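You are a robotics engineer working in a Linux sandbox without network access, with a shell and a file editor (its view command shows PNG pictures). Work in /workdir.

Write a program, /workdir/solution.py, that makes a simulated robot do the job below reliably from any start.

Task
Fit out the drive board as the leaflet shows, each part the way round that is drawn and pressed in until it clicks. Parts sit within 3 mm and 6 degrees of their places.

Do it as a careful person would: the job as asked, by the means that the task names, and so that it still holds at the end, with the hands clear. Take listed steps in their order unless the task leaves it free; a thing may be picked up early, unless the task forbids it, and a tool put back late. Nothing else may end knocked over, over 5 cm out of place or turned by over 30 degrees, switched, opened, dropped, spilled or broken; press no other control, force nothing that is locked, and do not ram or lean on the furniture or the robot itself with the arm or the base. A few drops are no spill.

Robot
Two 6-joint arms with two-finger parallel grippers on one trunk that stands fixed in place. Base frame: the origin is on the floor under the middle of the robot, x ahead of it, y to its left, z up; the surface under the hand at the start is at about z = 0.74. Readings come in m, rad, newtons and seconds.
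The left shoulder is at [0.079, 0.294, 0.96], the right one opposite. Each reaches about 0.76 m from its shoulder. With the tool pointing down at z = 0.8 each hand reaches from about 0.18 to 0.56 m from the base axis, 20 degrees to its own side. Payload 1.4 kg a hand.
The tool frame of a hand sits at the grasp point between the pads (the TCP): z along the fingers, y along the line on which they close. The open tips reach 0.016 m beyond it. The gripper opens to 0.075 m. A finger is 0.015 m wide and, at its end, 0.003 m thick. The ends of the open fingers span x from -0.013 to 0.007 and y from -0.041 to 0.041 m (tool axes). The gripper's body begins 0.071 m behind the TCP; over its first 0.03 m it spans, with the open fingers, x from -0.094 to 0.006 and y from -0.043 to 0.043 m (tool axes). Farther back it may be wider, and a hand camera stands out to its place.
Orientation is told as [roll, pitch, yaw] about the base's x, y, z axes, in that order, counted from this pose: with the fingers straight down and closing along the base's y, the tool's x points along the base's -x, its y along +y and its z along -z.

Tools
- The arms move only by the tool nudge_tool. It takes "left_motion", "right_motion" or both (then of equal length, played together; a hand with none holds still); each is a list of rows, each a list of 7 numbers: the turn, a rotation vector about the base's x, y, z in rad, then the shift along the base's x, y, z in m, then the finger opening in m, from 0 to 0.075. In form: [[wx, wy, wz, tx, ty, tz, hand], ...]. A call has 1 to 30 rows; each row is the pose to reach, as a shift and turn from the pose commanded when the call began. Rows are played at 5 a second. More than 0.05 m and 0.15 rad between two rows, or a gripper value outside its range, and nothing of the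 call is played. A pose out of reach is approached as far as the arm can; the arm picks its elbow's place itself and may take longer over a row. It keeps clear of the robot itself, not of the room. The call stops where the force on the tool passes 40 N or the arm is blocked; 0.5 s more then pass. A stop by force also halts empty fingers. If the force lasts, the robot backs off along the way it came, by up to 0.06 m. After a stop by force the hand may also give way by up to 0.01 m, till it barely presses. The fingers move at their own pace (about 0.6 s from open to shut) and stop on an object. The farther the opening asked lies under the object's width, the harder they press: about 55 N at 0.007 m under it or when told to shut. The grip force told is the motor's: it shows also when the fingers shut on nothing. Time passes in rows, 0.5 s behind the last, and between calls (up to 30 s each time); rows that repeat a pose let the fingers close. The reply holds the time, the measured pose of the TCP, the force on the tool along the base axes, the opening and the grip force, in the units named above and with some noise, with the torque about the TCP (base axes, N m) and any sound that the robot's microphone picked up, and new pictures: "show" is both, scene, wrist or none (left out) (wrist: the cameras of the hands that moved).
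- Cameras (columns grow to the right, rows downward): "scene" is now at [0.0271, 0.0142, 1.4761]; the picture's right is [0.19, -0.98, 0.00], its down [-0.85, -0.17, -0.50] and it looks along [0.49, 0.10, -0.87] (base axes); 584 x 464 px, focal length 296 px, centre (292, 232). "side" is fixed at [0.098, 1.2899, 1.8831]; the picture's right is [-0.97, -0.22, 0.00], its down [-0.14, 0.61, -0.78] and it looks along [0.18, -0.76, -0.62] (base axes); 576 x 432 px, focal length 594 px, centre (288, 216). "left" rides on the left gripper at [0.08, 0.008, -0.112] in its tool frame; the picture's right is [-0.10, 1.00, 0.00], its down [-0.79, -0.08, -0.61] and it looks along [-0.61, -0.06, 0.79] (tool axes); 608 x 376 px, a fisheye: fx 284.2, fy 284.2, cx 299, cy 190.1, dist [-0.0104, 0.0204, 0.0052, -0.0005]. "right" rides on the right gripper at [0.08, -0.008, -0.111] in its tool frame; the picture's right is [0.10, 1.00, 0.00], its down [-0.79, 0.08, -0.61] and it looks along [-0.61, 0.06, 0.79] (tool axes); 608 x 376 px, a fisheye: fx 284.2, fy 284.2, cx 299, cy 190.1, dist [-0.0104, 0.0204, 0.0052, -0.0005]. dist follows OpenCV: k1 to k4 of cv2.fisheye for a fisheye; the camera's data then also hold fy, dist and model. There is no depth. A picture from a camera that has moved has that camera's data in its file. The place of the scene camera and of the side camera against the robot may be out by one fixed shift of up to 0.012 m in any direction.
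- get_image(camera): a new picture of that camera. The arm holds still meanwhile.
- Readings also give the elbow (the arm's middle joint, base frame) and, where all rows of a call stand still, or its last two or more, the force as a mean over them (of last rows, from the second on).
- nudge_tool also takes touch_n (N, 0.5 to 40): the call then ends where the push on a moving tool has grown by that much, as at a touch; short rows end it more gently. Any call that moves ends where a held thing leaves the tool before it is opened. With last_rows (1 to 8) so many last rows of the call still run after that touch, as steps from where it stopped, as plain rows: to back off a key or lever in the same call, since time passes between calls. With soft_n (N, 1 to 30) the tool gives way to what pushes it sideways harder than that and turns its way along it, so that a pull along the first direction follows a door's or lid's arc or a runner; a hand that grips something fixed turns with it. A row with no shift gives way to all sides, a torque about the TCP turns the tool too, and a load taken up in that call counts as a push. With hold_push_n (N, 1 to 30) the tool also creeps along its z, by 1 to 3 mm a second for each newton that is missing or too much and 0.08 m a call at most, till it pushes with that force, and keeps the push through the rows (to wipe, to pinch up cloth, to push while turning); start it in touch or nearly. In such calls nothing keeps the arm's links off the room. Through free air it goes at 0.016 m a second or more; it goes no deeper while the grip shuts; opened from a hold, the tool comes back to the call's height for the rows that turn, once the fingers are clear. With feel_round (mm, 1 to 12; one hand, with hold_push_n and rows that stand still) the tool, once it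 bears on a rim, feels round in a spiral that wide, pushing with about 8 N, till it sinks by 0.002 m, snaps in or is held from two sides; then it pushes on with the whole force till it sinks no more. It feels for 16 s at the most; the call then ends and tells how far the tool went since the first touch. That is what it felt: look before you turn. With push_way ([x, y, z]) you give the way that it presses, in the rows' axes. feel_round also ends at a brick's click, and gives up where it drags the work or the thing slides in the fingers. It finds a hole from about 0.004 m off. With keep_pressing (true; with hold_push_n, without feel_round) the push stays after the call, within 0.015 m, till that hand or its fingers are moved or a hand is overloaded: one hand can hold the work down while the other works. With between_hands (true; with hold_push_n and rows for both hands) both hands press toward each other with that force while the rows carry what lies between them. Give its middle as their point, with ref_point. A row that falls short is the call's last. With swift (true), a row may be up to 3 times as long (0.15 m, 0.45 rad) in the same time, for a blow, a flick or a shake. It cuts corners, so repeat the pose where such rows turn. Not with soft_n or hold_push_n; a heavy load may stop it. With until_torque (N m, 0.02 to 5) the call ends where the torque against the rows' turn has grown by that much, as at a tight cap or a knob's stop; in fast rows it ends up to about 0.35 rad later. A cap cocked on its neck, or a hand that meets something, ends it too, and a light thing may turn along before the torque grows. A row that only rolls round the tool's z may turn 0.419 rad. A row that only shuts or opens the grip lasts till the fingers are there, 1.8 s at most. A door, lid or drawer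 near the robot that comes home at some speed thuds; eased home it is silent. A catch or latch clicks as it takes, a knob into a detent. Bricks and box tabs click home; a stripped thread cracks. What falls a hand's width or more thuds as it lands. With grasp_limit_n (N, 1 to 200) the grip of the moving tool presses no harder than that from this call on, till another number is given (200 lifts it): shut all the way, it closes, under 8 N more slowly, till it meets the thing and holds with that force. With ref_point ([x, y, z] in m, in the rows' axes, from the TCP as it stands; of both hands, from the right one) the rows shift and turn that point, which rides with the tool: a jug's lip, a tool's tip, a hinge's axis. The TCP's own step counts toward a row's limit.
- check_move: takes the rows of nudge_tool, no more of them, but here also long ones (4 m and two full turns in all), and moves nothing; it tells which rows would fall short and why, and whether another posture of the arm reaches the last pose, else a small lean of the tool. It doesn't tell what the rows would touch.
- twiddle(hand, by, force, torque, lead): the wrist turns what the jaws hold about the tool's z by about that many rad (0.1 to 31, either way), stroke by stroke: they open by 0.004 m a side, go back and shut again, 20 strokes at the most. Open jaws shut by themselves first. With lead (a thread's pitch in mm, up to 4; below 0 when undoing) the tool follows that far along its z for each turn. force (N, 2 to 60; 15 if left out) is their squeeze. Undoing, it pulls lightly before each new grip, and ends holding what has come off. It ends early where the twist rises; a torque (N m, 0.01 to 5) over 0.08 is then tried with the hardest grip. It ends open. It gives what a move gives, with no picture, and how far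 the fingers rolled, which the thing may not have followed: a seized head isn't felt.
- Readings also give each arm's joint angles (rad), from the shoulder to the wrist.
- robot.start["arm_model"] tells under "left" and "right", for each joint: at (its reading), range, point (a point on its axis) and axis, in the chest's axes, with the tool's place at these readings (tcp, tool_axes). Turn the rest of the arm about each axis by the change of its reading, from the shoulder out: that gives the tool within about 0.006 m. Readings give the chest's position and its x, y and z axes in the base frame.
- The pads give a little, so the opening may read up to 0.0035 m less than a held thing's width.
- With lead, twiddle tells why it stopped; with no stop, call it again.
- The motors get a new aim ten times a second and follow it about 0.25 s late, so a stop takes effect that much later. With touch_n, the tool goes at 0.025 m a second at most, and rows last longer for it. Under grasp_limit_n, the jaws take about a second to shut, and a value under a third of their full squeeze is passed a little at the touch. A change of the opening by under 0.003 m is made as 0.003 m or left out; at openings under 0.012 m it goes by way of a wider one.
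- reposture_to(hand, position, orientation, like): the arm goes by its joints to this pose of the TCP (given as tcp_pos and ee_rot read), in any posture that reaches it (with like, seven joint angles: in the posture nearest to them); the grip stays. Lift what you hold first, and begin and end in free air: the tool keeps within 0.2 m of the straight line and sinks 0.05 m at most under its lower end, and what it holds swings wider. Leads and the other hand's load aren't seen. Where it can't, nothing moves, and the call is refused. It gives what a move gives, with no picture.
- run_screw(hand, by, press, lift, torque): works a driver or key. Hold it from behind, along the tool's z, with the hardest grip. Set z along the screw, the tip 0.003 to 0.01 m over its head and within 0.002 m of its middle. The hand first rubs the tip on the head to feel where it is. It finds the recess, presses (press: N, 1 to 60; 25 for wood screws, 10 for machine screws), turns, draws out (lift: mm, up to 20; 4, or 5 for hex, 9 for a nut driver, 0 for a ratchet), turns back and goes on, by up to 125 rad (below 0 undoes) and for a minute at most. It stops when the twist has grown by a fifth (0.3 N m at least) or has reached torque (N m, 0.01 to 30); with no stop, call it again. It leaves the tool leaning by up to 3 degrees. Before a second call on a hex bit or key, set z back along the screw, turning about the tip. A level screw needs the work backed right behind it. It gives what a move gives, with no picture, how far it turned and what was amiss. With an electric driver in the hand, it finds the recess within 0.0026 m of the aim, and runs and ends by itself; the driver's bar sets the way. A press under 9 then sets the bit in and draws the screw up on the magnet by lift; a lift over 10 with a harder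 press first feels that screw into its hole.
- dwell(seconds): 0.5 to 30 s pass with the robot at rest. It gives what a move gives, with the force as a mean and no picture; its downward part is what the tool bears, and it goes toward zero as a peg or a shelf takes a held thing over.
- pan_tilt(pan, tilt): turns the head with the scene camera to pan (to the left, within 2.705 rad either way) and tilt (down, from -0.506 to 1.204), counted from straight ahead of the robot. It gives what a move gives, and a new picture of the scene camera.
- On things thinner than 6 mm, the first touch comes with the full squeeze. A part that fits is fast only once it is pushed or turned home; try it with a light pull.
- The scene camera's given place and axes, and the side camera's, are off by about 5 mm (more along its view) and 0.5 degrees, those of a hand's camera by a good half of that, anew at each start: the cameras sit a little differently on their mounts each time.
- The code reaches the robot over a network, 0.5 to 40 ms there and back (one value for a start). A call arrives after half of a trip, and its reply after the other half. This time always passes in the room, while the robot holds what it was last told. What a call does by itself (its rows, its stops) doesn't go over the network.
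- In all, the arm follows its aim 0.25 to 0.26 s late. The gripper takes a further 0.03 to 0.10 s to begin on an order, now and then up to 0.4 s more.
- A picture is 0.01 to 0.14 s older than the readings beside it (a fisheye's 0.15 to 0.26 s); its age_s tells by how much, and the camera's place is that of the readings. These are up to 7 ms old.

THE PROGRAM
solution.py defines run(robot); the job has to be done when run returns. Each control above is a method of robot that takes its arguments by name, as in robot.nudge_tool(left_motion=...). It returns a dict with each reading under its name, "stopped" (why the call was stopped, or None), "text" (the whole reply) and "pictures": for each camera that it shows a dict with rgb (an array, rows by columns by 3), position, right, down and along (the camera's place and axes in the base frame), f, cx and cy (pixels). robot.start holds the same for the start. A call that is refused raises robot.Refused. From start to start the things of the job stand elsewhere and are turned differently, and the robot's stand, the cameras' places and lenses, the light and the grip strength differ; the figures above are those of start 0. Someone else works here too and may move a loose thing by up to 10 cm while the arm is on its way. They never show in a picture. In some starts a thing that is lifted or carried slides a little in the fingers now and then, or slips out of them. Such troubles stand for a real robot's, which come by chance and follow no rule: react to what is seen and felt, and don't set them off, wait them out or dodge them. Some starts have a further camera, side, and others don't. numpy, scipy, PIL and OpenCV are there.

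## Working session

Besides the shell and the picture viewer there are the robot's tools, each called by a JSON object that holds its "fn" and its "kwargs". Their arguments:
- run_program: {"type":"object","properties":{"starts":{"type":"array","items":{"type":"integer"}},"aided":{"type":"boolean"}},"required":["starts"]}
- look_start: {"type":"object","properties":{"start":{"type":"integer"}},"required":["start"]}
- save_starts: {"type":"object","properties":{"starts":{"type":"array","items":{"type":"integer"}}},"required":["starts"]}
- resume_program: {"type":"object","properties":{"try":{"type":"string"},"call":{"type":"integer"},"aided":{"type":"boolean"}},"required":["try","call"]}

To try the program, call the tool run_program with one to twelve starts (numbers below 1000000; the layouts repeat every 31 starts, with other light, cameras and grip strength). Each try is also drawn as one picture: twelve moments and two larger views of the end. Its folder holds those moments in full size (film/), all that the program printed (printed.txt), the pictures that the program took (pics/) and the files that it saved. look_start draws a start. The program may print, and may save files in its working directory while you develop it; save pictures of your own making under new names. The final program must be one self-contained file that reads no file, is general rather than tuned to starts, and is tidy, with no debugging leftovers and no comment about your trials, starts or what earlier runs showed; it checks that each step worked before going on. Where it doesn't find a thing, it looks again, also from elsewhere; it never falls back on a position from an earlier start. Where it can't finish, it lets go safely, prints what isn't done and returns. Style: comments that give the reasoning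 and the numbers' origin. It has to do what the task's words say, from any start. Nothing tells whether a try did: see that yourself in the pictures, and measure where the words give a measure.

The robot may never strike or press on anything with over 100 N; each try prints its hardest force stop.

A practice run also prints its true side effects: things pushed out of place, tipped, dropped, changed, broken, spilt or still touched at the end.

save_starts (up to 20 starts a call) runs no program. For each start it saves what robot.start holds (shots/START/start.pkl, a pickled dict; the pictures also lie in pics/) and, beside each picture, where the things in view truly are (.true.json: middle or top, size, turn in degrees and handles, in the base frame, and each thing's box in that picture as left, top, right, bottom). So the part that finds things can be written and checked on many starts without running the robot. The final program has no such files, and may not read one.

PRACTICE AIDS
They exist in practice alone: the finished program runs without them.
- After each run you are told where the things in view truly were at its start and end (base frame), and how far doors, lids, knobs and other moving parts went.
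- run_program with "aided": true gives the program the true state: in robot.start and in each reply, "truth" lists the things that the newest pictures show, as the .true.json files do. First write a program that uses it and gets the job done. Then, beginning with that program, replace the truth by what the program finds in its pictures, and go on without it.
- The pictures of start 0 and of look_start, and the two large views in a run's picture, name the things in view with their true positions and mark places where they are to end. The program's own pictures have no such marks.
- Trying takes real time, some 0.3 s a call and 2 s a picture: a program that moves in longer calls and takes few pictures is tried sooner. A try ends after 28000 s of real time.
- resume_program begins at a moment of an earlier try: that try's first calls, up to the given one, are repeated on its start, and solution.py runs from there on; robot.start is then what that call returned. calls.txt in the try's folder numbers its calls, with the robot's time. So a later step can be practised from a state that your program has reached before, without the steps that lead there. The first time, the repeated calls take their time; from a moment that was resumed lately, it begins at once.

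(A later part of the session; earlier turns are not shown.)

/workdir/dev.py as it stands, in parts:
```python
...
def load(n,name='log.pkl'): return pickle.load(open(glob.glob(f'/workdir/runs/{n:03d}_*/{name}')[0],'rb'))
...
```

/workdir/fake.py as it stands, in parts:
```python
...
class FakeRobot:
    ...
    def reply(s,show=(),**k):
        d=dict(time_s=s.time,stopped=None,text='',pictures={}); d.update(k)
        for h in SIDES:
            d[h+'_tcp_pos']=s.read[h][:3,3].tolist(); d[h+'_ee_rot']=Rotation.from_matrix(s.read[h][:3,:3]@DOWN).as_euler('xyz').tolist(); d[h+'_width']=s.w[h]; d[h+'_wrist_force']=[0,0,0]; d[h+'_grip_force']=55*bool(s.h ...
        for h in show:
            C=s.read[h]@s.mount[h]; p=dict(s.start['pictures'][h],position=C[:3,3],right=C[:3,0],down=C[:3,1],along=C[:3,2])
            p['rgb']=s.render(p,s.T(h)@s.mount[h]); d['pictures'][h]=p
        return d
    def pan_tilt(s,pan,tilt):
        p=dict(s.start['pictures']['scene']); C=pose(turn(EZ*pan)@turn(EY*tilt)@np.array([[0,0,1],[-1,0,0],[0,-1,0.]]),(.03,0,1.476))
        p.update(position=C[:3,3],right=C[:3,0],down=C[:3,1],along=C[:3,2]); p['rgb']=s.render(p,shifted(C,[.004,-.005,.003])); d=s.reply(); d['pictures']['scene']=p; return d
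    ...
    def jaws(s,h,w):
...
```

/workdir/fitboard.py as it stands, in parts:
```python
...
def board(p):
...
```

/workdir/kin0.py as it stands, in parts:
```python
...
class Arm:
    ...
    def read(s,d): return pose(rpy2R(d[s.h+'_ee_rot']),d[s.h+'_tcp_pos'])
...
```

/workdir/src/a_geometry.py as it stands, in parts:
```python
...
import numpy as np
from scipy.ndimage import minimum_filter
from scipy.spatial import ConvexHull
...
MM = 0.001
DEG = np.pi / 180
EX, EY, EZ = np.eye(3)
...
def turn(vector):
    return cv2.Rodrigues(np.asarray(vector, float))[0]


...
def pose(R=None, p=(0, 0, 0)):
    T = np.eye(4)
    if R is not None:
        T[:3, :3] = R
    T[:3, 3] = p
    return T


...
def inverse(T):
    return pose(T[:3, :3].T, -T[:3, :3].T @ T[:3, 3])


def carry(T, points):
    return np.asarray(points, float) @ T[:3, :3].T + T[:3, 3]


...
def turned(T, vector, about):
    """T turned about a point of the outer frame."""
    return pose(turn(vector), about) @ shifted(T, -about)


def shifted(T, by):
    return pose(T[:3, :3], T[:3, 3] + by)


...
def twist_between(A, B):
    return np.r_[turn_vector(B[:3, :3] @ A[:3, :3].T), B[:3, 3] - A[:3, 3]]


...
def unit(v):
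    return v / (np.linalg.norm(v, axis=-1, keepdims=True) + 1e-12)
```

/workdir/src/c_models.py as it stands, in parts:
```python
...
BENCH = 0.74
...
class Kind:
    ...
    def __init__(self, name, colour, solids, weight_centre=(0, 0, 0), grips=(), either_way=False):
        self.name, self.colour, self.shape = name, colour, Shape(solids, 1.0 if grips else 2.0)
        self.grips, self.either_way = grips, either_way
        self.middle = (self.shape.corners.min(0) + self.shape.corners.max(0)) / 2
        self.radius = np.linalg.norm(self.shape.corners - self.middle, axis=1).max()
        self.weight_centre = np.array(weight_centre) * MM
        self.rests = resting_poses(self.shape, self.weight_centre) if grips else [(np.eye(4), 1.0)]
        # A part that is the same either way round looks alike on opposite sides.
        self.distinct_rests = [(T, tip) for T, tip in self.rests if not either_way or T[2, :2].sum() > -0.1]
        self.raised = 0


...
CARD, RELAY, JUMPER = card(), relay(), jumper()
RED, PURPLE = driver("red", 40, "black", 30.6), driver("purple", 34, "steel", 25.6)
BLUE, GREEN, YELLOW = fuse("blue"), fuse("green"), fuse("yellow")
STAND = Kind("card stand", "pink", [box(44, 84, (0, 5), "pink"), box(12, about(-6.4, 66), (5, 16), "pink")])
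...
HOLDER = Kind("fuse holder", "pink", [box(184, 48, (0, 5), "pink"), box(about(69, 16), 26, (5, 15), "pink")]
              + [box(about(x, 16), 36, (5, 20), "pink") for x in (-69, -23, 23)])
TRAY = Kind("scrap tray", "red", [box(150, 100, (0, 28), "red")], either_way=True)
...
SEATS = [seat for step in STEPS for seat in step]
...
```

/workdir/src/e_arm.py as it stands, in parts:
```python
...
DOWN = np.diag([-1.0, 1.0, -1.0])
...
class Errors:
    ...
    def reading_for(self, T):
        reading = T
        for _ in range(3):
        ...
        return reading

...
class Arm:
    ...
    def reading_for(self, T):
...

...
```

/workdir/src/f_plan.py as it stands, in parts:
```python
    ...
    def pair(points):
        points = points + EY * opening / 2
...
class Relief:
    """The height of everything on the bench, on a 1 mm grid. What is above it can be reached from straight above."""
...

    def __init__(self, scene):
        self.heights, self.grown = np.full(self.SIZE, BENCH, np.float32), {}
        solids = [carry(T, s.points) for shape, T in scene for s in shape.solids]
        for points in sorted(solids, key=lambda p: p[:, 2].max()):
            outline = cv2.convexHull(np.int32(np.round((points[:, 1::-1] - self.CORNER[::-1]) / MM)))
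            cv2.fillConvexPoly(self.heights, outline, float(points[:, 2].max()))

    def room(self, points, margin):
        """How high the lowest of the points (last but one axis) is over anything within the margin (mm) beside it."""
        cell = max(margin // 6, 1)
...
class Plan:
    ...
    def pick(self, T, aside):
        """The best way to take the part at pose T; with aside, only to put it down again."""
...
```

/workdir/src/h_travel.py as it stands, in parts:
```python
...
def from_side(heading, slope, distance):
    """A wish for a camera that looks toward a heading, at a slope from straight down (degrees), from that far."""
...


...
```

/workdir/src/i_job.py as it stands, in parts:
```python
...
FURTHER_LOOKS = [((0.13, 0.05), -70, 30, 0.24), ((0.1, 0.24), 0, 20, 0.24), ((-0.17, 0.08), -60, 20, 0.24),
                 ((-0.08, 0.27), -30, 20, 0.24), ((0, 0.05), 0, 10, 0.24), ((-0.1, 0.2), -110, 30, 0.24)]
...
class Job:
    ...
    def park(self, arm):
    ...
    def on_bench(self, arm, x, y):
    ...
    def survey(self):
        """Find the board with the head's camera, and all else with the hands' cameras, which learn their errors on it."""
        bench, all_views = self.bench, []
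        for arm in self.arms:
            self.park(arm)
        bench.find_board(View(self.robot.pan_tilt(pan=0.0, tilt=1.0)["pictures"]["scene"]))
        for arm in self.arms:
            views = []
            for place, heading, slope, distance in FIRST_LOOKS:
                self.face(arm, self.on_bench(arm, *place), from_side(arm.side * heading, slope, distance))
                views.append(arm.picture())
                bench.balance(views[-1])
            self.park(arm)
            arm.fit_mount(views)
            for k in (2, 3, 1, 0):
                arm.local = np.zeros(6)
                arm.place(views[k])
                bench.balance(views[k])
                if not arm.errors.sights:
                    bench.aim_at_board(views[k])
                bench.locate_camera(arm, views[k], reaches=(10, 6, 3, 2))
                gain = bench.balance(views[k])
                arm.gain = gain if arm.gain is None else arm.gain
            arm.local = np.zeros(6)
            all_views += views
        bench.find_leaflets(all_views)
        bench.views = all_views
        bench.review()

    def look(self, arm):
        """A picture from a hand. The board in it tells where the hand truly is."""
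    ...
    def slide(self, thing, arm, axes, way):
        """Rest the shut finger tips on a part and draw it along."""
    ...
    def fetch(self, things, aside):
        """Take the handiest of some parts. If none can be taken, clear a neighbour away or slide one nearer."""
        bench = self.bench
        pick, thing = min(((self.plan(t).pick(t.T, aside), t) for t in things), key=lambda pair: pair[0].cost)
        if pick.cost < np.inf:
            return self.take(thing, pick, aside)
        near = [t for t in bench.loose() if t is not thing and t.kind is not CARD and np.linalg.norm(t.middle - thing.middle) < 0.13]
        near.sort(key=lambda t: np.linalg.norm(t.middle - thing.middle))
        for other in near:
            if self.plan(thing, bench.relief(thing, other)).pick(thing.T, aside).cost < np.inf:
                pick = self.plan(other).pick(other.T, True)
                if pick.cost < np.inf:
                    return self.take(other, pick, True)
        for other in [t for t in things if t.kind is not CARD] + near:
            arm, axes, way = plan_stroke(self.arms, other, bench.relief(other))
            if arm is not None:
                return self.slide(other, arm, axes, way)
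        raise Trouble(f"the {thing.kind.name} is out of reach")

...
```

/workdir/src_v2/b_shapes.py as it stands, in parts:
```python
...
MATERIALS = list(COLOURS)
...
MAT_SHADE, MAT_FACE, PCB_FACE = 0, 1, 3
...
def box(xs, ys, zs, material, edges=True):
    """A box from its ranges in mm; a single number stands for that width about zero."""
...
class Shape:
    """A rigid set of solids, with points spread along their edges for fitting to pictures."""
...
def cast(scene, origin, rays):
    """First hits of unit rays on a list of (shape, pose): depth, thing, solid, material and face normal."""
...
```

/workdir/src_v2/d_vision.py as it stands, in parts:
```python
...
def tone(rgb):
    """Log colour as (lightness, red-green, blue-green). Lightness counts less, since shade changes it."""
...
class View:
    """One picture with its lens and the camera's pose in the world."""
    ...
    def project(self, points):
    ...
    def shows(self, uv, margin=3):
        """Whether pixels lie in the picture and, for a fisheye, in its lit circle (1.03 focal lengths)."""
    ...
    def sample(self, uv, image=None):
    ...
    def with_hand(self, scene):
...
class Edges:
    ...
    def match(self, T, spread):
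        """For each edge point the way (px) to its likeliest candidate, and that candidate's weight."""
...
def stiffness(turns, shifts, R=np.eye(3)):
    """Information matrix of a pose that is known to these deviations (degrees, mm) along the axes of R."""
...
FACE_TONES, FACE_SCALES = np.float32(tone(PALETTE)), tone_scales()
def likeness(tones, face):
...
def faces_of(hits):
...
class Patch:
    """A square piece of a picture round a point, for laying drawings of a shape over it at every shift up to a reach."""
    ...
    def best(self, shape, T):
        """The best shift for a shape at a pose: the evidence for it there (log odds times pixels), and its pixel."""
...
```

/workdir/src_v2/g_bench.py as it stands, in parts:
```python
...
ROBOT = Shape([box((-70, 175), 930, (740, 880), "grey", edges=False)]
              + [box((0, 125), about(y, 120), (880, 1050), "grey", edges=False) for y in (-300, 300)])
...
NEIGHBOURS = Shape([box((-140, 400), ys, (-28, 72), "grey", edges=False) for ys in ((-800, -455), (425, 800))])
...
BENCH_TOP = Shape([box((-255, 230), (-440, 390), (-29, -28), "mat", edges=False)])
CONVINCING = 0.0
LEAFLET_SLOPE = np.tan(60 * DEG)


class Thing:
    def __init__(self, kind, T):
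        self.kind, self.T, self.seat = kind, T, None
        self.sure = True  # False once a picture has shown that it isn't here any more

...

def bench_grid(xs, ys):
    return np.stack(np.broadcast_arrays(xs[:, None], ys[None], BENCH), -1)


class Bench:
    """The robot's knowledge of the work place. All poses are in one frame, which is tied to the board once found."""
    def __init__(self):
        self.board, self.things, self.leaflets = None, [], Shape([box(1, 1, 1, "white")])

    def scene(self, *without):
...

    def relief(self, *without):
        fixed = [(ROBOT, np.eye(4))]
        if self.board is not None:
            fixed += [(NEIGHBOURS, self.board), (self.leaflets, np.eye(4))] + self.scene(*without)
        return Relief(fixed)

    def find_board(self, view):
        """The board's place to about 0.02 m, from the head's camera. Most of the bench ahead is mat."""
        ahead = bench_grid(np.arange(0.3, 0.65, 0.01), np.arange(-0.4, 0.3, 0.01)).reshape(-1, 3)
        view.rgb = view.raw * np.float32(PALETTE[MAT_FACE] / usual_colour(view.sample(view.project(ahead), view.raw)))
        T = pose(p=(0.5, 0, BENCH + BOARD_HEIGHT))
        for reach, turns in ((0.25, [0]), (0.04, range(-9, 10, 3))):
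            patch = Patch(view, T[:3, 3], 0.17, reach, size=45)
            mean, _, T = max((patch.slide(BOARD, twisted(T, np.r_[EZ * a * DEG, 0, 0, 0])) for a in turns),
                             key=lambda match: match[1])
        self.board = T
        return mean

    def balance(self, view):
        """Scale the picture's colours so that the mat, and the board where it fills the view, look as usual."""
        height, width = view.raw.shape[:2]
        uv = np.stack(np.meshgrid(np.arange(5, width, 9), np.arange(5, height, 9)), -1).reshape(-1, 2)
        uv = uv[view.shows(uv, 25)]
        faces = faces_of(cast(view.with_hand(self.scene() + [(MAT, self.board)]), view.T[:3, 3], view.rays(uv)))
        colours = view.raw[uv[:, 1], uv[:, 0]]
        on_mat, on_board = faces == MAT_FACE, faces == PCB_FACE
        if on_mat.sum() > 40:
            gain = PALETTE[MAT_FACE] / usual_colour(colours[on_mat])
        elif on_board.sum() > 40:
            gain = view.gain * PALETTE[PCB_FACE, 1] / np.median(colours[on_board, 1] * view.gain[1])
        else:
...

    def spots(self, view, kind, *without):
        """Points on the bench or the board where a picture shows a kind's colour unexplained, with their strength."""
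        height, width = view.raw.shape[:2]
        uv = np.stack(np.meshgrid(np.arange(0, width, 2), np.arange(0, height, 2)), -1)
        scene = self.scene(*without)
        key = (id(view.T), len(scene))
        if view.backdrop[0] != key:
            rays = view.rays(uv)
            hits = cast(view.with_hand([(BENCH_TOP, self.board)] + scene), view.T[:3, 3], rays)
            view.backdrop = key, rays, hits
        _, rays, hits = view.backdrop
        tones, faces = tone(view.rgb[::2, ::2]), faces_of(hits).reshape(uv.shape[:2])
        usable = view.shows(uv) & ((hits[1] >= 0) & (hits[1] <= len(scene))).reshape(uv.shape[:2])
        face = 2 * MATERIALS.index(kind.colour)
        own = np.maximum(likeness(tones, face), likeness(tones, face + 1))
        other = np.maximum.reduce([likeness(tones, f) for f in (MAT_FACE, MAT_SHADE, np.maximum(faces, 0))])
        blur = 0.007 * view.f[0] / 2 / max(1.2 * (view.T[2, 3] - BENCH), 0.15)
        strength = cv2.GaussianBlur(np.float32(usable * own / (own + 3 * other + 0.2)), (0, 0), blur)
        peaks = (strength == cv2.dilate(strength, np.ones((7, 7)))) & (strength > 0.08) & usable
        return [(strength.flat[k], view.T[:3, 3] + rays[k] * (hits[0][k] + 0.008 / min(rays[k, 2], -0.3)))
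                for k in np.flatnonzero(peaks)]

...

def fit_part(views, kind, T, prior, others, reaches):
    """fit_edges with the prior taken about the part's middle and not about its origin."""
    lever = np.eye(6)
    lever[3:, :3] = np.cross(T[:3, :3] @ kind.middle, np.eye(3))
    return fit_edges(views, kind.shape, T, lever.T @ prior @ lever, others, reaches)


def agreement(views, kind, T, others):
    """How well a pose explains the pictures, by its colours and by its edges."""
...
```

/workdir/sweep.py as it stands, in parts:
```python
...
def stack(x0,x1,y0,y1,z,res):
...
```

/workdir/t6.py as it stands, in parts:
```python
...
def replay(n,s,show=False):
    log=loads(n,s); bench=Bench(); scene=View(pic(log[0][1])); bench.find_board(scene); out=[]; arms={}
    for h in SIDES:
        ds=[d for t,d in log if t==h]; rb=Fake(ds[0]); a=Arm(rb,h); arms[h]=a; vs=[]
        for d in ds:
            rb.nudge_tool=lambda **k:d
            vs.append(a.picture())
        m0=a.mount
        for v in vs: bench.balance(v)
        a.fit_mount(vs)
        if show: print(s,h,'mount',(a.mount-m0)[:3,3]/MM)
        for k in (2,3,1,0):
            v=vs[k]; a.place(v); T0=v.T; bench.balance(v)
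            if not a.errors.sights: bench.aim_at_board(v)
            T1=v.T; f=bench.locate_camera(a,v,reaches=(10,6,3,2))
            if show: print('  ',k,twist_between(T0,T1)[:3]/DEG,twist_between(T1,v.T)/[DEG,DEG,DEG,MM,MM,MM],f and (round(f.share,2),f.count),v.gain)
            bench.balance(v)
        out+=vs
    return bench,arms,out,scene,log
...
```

View /workdir/v/a.png

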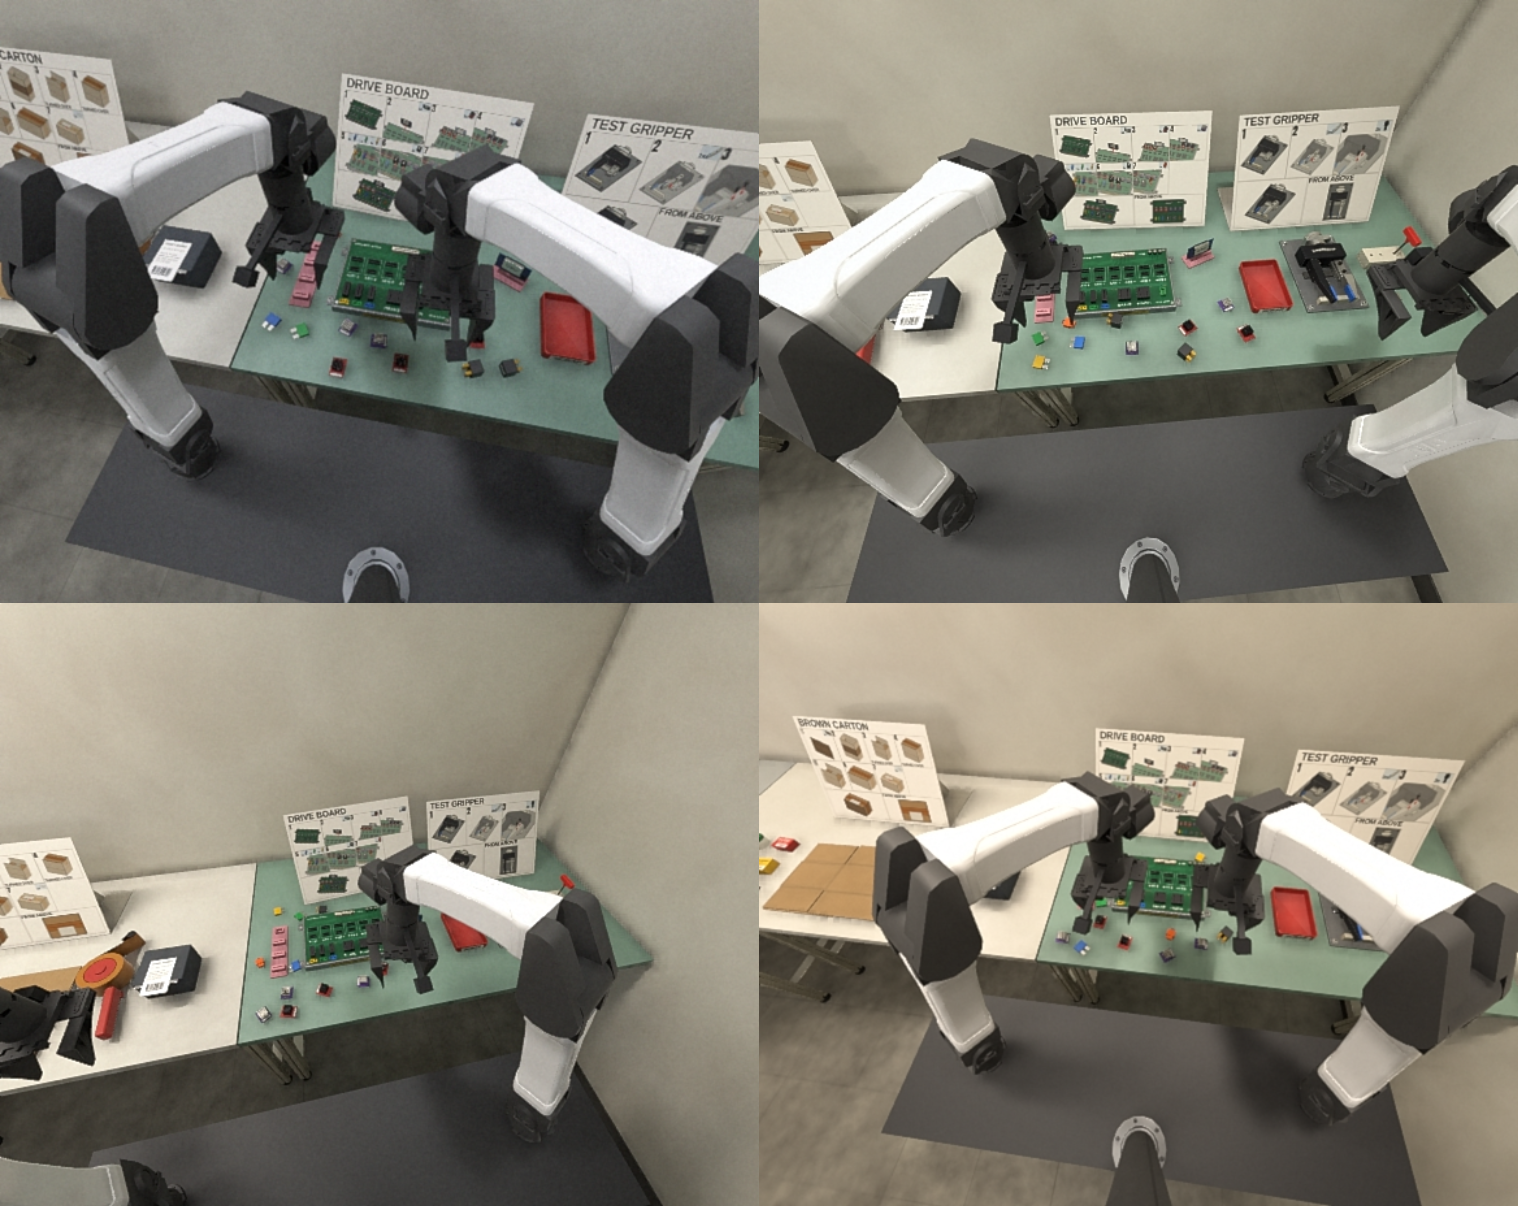

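```bash
cd /workdir && sed -i 's/a=Arm(rb,h); arms\[h\]=a;/a=Arm(rb,h); a.other=a; arms[h]=a;/' t6.py && python3 t21.py && echo ok
```

```text
ok
```

View /workdir/v/a.png

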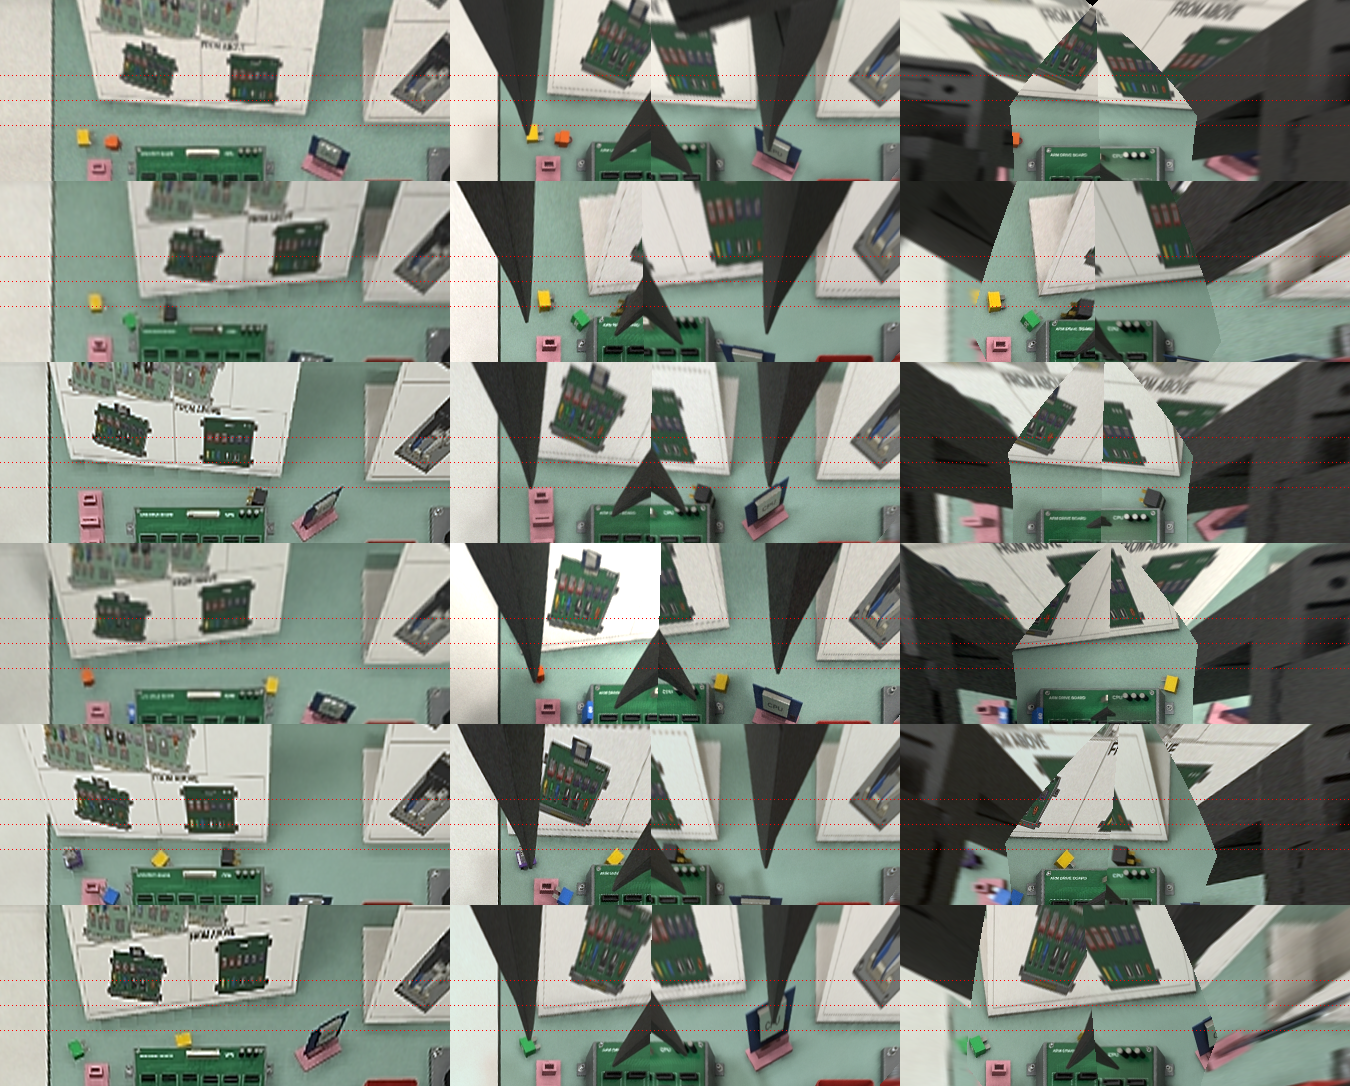

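```bash
cd /workdir && python3 - <<'E'
p='src/g_bench.py'; s=open(p).read()
s=s.replace('''CONVINCING = 0.0
LEAFLET_SLOPE = np.tan(60 * DEG)
''','''LEAFLET_SLOPE = np.tan(60 * DEG)
# What there is to find, the big things first, since they explain much of the pictures.
WANTED = {TRAY: 1, HOLDER: 1, CARD: 1, RED: 3, PURPLE: 3, BLUE: 1, GREEN: 1, YELLOW: 1, JUMPER: 1, RELAY: 2}
# Agreement with the pictures from which a pose is believed, and from which no other one is sought.
CONVINCING, CERTAIN = 0.3, 0.62
ANY_WAY = Rotation.random(700, random_state=1).as_matrix()  # no way of lying is much over 20 degrees from one of these
''')
s=s.replace('''def bench_grid(xs, ys):''','''def settled(kind, T):
    """The nearest pose in which a part lies still on the bench."""
    rest = max(kind.rests, key=lambda pair: pair[0][2, :3] @ T[2, :3])[0]
    R = Rotation.align_vectors([EZ], [T[:3, :3] @ rest[2, :3]])[0].as_matrix() @ T[:3, :3]
    return pose(R, np.r_[(carry(T, kind.middle) - R @ kind.middle)[:2], BENCH + rest[2, 3]])


def bench_grid(xs, ys):''')
s=s.replace('''        self.board, self.things, self.leaflets = None, [], Shape([box(1, 1, 1, "white")])
''','''        self.board, self.things, self.ground = None, [], Relief([(ROBOT, np.eye(4))])
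        self.views = []  # the pictures that were taken since a thing was last moved

    def loose(self):
        return [t for t in self.things if t.kind.grips and not t.seat]

    def lacks(self, kind):
        return WANTED[kind] - sum(t.kind is kind for t in self.things)

    def is_filled(self, seat):
        return any(t.seat is seat for t in self.things)

    def take(self, thing):
        self.things.remove(thing)
        self.views = []
''')
a=s.index('    def relief(self'); b=s.index('    def find_board')
s=s[:a]+'''    def relief(self, *without, seated=()):
        if self.board is None:
            return self.ground
        return Relief(self.scene(*without) + [(seat.kind.shape, self.board @ seat.T) for seat in seated], self.ground.heights)

'''+s[b:]
s=s.replace('''        self.board = T
        return mean
''','''        self.board = T
        return mean

    def find_leaflets(self, view):
        """The leaflets are big white sheets on ramps behind the board. The head's camera shows where their feet are."""
        step = 4 * MM
        xs, ys = self.board[0, 3] + np.arange(0.13, 0.45, step), self.board[1, 3] + np.arange(-0.6, 0.268, step)
        lightness, redness, _ = np.moveaxis(tone(view.sample(view.project(bench_grid(xs, ys)))) - FACE_TONES[MAT_FACE], -1, 0)
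        _, labels, stats, _ = cv2.connectedComponentsWithStats(np.uint8((redness > 0.08) & (lightness > -0.1)))
        sheets = (labels > 0) & (stats[labels, cv2.CC_STAT_AREA] * step ** 2 > 0.008)
        feet = median_filter(np.where(sheets.any(0), xs[sheets.argmax(0)], xs[-1]), 23, mode="nearest") - 6 * MM
        x, y = (corner + np.arange(size) * MM for corner, size in zip(Relief.CORNER, Relief.SIZE))
        ramps = np.clip((x[:, None] - np.interp(y, ys, feet, right=xs[-1])) * LEAFLET_SLOPE, 0, 0.3)
        self.ground = Relief([(ROBOT, np.eye(4)), (NEIGHBOURS, self.board)], np.float32(BENCH + ramps))
''')
a=s.index('    def spots(self'); b=s.index('def fit_part')
s=s[:a]+'''    def spots(self, view, kind):
        """Points on the bench or the board where a picture shows a kind's colour unexplained, with their strength."""
        height, width = view.raw.shape[:2]
        uv = np.stack(np.meshgrid(np.arange(0, width, 2), np.arange(0, height, 2)), -1)
        scene = self.scene()
        if view.backdrop[0] != self.things:
            rays = view.rays(uv)
            view.backdrop = list(self.things), rays, cast(view.with_hand([(BENCH_TOP, self.board)] + scene), view.T[:3, 3], rays)
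        _, rays, hits = view.backdrop
        tones, faces = tone(view.rgb[::2, ::2]), faces_of(hits).reshape(uv.shape[:2])
        usable = view.shows(uv) & ((hits[1] >= 0) & (hits[1] <= len(scene))).reshape(uv.shape[:2])
        face = 2 * MATERIALS.index(kind.colour)
        own = np.maximum(likeness(tones, face), likeness(tones, face + 1))
        other = np.maximum.reduce([likeness(tones, f) for f in (MAT_FACE, MAT_SHADE, np.maximum(faces, 0))])
        blur = 0.007 * view.f[0] / 2 / max(1.2 * (view.T[2, 3] - BENCH), 0.15)
        strength = cv2.GaussianBlur(np.float32(usable * own / (own + 3 * other + 0.2)), (0, 0), blur)
        peaks = np.flatnonzero((strength == cv2.dilate(strength, np.ones((7, 7)))) & (strength > 0.08) & usable)
        points = view.T[:3, 3] + rays[peaks] * (hits[0][peaks] + 0.008 / np.minimum(rays[peaks, 2], -0.3))[:, None]
        return [(strength.flat[k], point) for k, point in zip(peaks, points) if self.ground.room(point[None], 1) > 0]

    def best_views(self, kind, point):
        """Up to three near pictures in which little hides a point."""
        radius, worth = 0.6 * min(kind.radius, 0.04), []
        ring = point + radius * np.array([(0, 0, 0.3), (1, 0, 0), (-1, 0, 0), (0, 1, 0), (0, -1, 0)])
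        for view in self.views:
            to = ring - view.T[:3, 3]
            depth = cast(view.with_hand(self.scene()), view.T[:3, 3], unit(to))[0]
            seen = view.shows(view.project(ring), 5) & (depth > np.linalg.norm(to, axis=1) - radius)
            worth.append(seen.mean() ** 3 / np.linalg.norm(to[0]))
        return [self.views[k] for k in np.argsort(worth)[::-1][:3] if worth[k] > 0.3 * max(worth)]

    def best_fit(self, kind, views, guesses, prior):
        others = self.scene()
        poses = [fit_part(views, kind, T, prior, others, (6, 3)).T for T in guesses]
        return max(((agreement(views, kind, T, others), T) for T in poses), key=lambda pair: pair[0])

    def examine(self, kind, point, views):
        """How well the pictures agree with a thing lying near a point, or sitting in a socket there, and its pose."""
        guesses = []
        for rest, _ in kind.distinct_rests:
            middle = carry(rest, kind.middle)
            patch = Patch(views[0], np.r_[point[:2], BENCH + middle[2]], kind.radius, max(0.02, 0.9 * kind.radius), self.scene())
            for heading in np.arange(0, 360, 15) * DEG:
                T = pose(turn(EZ * heading), np.r_[point[:2], BENCH]) @ shifted(rest, -middle * [1, 1, 0])
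                guesses.append(patch.slide(kind.shape, T)[1:])
        guesses = [T for _, T in sorted(guesses, key=lambda guess: -guess[0])[:6]]
        seats = [self.board @ seat.T for seat in SEATS if seat.kind is kind]
        guesses += [T for T in seats if np.linalg.norm((T[:3, 3] - point)[:2]) < kind.radius]
        return self.best_fit(kind, views, guesses, stiffness((0.5, 0.5, 8), (4, 4, 0.7)))

    def examine_freely(self, kind, point, views):
        """The same for a part that leans on something or has fallen on the board. Two pictures give its height."""
        patches = [Patch(view, point, kind.radius, 0.02, self.scene(), size=14) for view in views[:2]]
        guesses = []
        for R in ANY_WAY:
            T = pose(R, point - R @ kind.middle)
            normal, pull, total = 0.02 * np.eye(3), 0.02 * point, 0
            for patch in patches:
                _, score, pixel = patch.best(kind.shape, T)
                ray = patch.view.rays(pixel)[0]
                across = np.eye(3) - np.outer(ray, ray)
                normal, pull, total = normal + across, pull + across @ patch.view.T[:3, 3], total + score
            T = shifted(T, np.linalg.solve(normal, pull) - point)
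            guesses.append((total, shifted(T, EZ * max(BENCH - carry(T, kind.shape.corners)[:, 2].min(), 0))))
        guesses = [T for _, T in sorted(guesses, key=lambda guess: -guess[0])[:12]]
        prior = stiffness(8, 3)
        return self.best_fit(kind, views, [fit_part(views, kind, T, prior, self.scene(), (6,)).T for T in guesses], prior)

    def search(self, kind, hints):
        """The poses at which the pictures show things of a kind that are not known yet, the clearest first."""
        count, found, tried = self.lacks(kind), [], []
        known = [t.middle for t in self.things if t.kind.colour == kind.colour]
        spots = sorted((spot for view in self.views for spot in self.spots(view, kind)), key=lambda spot: -spot[0])

        def is_new(point, others, apart=0.8 * kind.radius):
            return all(np.linalg.norm((point - other)[:2]) > apart for other in others)

        def distinct():
            found.sort(key=lambda match: -match[0])
            middles = [carry(match[1], kind.middle) for match in found]
            return [match for k, match in enumerate(found) if is_new(middles[k], known + middles[:k])]

        for point in hints + [point for _, point in spots]:
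            certain = [carry(T, kind.middle) for score, T, *_ in distinct() if score > CERTAIN]
            if len(tried) < count + 4 and is_new(point, known + certain) and is_new(point, tried, 0.018):
                tried.append(point)
                if views := self.best_views(kind, point + 0.005 * EZ):
                    found.append((*self.examine(kind, point, views), point, views))
        # More freedom lets a wrong pose fit better too, so a part is only taken to lean if that fits clearly better.
        relief = self.relief()
        for score, T, point, views in sorted(found, key=lambda match: -match[0])[:count + 2]:
            leanable = relief.room(np.r_[point[:2], BENCH + MM][None], int(kind.radius / MM)) < 0
            if kind.grips and leanable and sum(match[0] > CERTAIN for match in distinct()) < count and score < CERTAIN:
                score, T = self.examine_freely(kind, point, views)
                found.append((score - 0.08, T, point, views))
        return [(score, T) for score, T, *_ in distinct()]

    def review(self):
        """Find again what has moved, and find what is lacking."""
        doubted = [t for t in self.things if not t.sure]
        self.things = [t for t in self.things if t.sure]
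        for kind in filter(self.lacks, WANTED):
            before = [t for t in doubted if t.kind is kind]
            for score, T in self.search(kind, [t.middle for t in before])[:self.lacks(kind)]:
                if score < CONVINCING:
                    break
                thing = Thing(kind, T)
                thing.seat = next((t.seat for t in before if np.linalg.norm(t.middle - thing.middle) < 3 * MM), None)
                self.things.append(thing)
                if kind is CARD and T[2, 2] > 0.95 and T[2, 3] < BENCH + 0.015:
                    self.things = [t for t in self.things if t.kind is not STAND] + [Thing(STAND, T @ pose(p=-8 * MM * EZ))]


'''+s[b:]
s+='''# Slips of a part in the jaws, in the tool's frame: turns about the pads' middle, and shifts, mostly out of the jaws.
SLIPS = np.array([shifted(turned(np.eye(4), EY * a * DEG, 8 * MM * EZ), np.array([x, 0, z]) * MM)
                  for a in range(-30, 31, 10) for x in (-5, 0, 5) for z in (-4, 0, 4, 8)])
SLIP_SUSPECTED, SLIP_MARGIN = 0.3, 0.06


'''
open(p,'w').write(s)
p='src/f_plan.py'; s=open(p).read()
s=s.replace('''    def __init__(self, scene):
        self.heights, self.grown''','''    def __init__(self, scene, ground=BENCH):
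        self.heights, self.grown''')
s=s.replace('''float(points[:, 2].max()))

''','''float(points[:, 2].max()))
        np.maximum(self.heights, ground, out=self.heights)

''')
open(p,'w').write(s)
p='src/a_geometry.py'; s=open(p).read()
s=s.replace('import minimum_filter','import median_filter, minimum_filter'); open(p,'w').write(s)
p='src/c_models.py'; s=open(p).read()
s=s.replace("        self.raised = 0\n",""); open(p,'w').write(s)
p='src/i_job.py'; s=open(p).read()
s=s.replace('''        bench.find_board(View(self.robot.pan_tilt(pan=0.0, tilt=1.0)["pictures"]["scene"]))
''','''        overview = View(self.robot.pan_tilt(pan=0.0, tilt=1.0)["pictures"]["scene"])
        bench.find_board(overview)
        bench.find_leaflets(overview)
''').replace('''        bench.find_leaflets(all_views)
        bench.views = all_views
''','').replace("bench, all_views = self.bench, []","bench = self.bench").replace("all_views += views","bench.views += views")
open(p,'w').write(s)
E
cat > dbg.py <<'E'
import traceback
U=np.array([DEG]*3+[MM]*3)
np.set_printoptions(precision=1,suppress=True,linewidth=220)
VERB=[0]
def say(level,*a):
    if level<=VERB[0]: print(*a)
    note('say',' '.join(map(str,a)),level)
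def desc(t): return f"lean {np.arccos(np.clip(-t[2,2],-1,1))/DEG:.0f} az {np.arctan2(t[1,2],t[0,2])/DEG:.0f} close {np.round(t[:3,1],1)} at {np.round(t[:3,3]*1000)}"
def wrap(cls,name):
    def deco(f):
        old=getattr(cls,name); setattr(cls,name,lambda *a,**k:f(old,*a,**k))
    return deco
def now(s): return f"t{s.arms[0].reply['time_s']:.0f}"
def logview(s,arm,view,tag=''):
    note('look',tag,arm.name,view.T,arm.mount,view.rgb.mean((0,1))/view.raw.mean((0,1)),arm.load and (arm.load.kind.name,arm.load_pose),s.bench.board,[(t.kind.name,t.T) for t in s.bench.things],arm.other.T,arm.other.load and (arm.other.load.kind.name,arm.other.load_pose),view.at)
@wrap(Arm,'picture')
def _(old,arm):
    v=old(arm); v.at=len(LOG)-1; v.arm=arm
    while LOG[v.at][0]=='note': v.at-=1
    return v
@wrap(Job,'survey')
def _(old,s):
    rv=Bench.review
    def first(b):
        for v in b.views: logview(s,v.arm,v,'survey')
        Bench.review=rv
        if not globals().get('NO_REVIEW'): rv(b)
    Bench.review=first; old(s)
@wrap(Bench,'search')
def _(old,b,kind,hints):
    r=old(b,kind,hints); n=b.lacks(kind); say(2,'  search',kind.name,n,[round(float(a),2) for a,_ in r],[np.round(carry(T,kind.middle)*1000) for a,T in r[:n]]); return r
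@wrap(Job,'look')
def _(old,s,arm):
    T0=arm.T; view=old(s,arm); logview(s,arm,view)
    say(3,f"  {now(s)} look {arm.name[0]} cam {twist_between(T0,arm.T)/U if view.placed else None}"); return view
@wrap(Job,'find_load')
def _(old,s,arm,watched=False):
    H0=arm.hold; r=old(s,arm,watched); note('held',arm.name,watched,arm.load.kind.name,arm.T,H0,arm.hold,r)
    say(2 if arm.hold is not H0 else 3,f"  {now(s)} held{'2' if watched else '1'} {twist_between(arm.T@inverse(H0),arm.load_pose)/U} {r:.2f} w{arm.opening*1000:.1f}"); return r
@wrap(Job,'refit')
def _(old,s,arm,thing):
    T=thing.T; sc=old(s,arm,thing); say(2,f'  {now(s)} refit {twist_between(T,thing.T)/U} {sc:.2f} local {arm.local/U}'); note('part',thing.kind.name,thing.T); return sc
@wrap(Job,'grasp')
def _(old,s,arm,thing,T,number,span):
    try: old(s,arm,thing,T,number,span)
    finally: say(1,f"{now(s)} grasp {arm.name} {desc(arm.T)} w {span*1000:.1f}/{arm.opening*1000:.1f}")
@wrap(Job,'take')
def _(old,s,thing,pick,aside): say(1,f"{now(s)} take {thing.kind.name} {pick.arm.name} cost {pick.cost:.1f} {'aside' if aside else ''} at {np.round(thing.middle*1000)}"); old(s,thing,pick,aside)
@wrap(Job,'set_down')
def _(old,s,arm,T): say(1,f"{now(s)} stage {desc(T@arm.hold)}"); old(s,arm,T)
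@wrap(Job,'hand_over')
def _(old,s,arm,*a): say(1,f"{now(s)} pass"); old(s,arm,*a)
@wrap(Job,'slide')
def _(old,s,thing,arm,axes,way): say(0,f"{now(s)} slide {thing.kind.name} {arm.name} {desc(pose(axes,way[0]))} by {np.round((way[-1]-way[0])*1000)}"); old(s,thing,arm,axes,way)
@wrap(Job,'seek')
def _(old,s,kinds): say(0,f"{now(s)} seek {[k.name for k in kinds]}"); old(s,kinds)
@wrap(Job,'post_watcher')
def _(old,s,arm,T):
    r=old(s,arm,T); say(1 if r else 0,f"  watcher {r} eye {np.round(((arm.other.T@arm.other.mount)-T)[:3,3]*1000)} {desc(arm.other.T)}"); return r
@wrap(Job,'plug')
def _(old,s,arm,seat,goal):
    s.goal=goal; say(1,f"{now(s)} plug {seat.name} {arm.name} {desc(goal@arm.hold)}"); old(s,arm,seat,goal)
@wrap(Job,'line_up')
def _(old,s,arm,goal,*a):
    n=len(LOG); r=old(s,arm,goal,*a); say(1,f"  lined {twist_between(goal,arm.load_pose)/U} looks {sum(e[0]=='note' and e[1][0]=='look' for e in LOG[n:])}"); return r
@wrap(Job,'let_go')
def _(old,s,arm,T):
    say(2,f"  let go at {twist_between(T,arm.load_pose)/U}")
    return old(s,arm,T)
@wrap(Job,'recover')
def _(old,s):
    say(1,f"{now(s)} TROUBLE {traceback.format_exc()[-200:]}"); old(s)
@wrap(Arm,'press')
def _(old,arm,home,point):
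    n=len(LOG); H=arm.reading_for(home); z0=twist_between(H,arm.reading)/U; old(arm,home,point); txt=f'  press {arm.clicked} from {z0}'
    for e in LOG[n:]:
        if e[0]=='nudge_tool':
            d=e[2]; T=pose(Rotation.from_euler("xyz",d[arm.name+"_ee_rot"]).as_matrix()@DOWN,d[arm.name+'_tcp_pos'])
            txt+=f"\n     {twist_between(H,T)/U} F{np.array(d[arm.name+'_wrist_force'])} {d.get('heard') or ''} {d['stopped'] or ''}"
    say(2,txt)
    if not arm.clicked: say(0,f"t{arm.reply['time_s']:.0f} no click {arm.load.kind.name}")
@wrap(Arm,'play')
def _(old,arm,*a,**k):
    old(arm,*a,**k); d=arm.reply
    if d['stopped'] or (d.get('heard') and 'snap' not in str(d['heard'])): say(0,f"  !! t{d['time_s']:.0f} {arm.name} stopped {d['stopped']} heard {d.get('heard')}")
real_run=run
def run(robot):
    try: real_run(Recorder(robot))
    except Exception: print(traceback.format_exc()[-900:])
    finally: dump()
E
cat > rec.py <<'E'
import pickle,time
LOG=[]
def note(*a):
    LOG.append(('note',a))
class Recorder:
    def __init__(s,r): s.r=r; s.Refused=r.Refused; s.start=r.start; LOG.append(('start',{},r.start))
    def __getattr__(s,n):
        f=getattr(s.r,n)
        def g(**k):
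            d=f(**k); LOG.append((n,k,d)); return d
        return g
def dump(): pickle.dump(LOG,open('log.pkl','wb'))
E
cat > ex7.py <<'E'
NO_REVIEW=True
def work(s):
    s.survey()
    for arm in s.arms:
        s.park(arm.other)
        for place,heading,*more in FURTHER_LOOKS:
            s.face(arm,s.on_bench(arm,*place),from_side(arm.side*heading,*more)); s.look(arm)
Job.work=work
E
echo "VERB[0]=2" > ex8.py
./build.sh rec.py dbg.py ex7.py && time python3 fake.py 9 | tail
```

```text
fake lacks scrap tray
fake lacks fuse holder
Not done: processor card (CPU), red driver (axis 3), red driver (axis 2), red driver (axis 1), purple driver (axis 4), purple driver (axis 5), purple driver (axis 6), blue fuse (fuse), green fuse (fuse), yellow fuse (fuse), relay (brake), relay (power), loop jumper (stop loop)
FAKE seated 0 time 126.00000000000092 32.93560194969177
real	0m34.033s
user	0m31.636s
sys	0m2.288s
```

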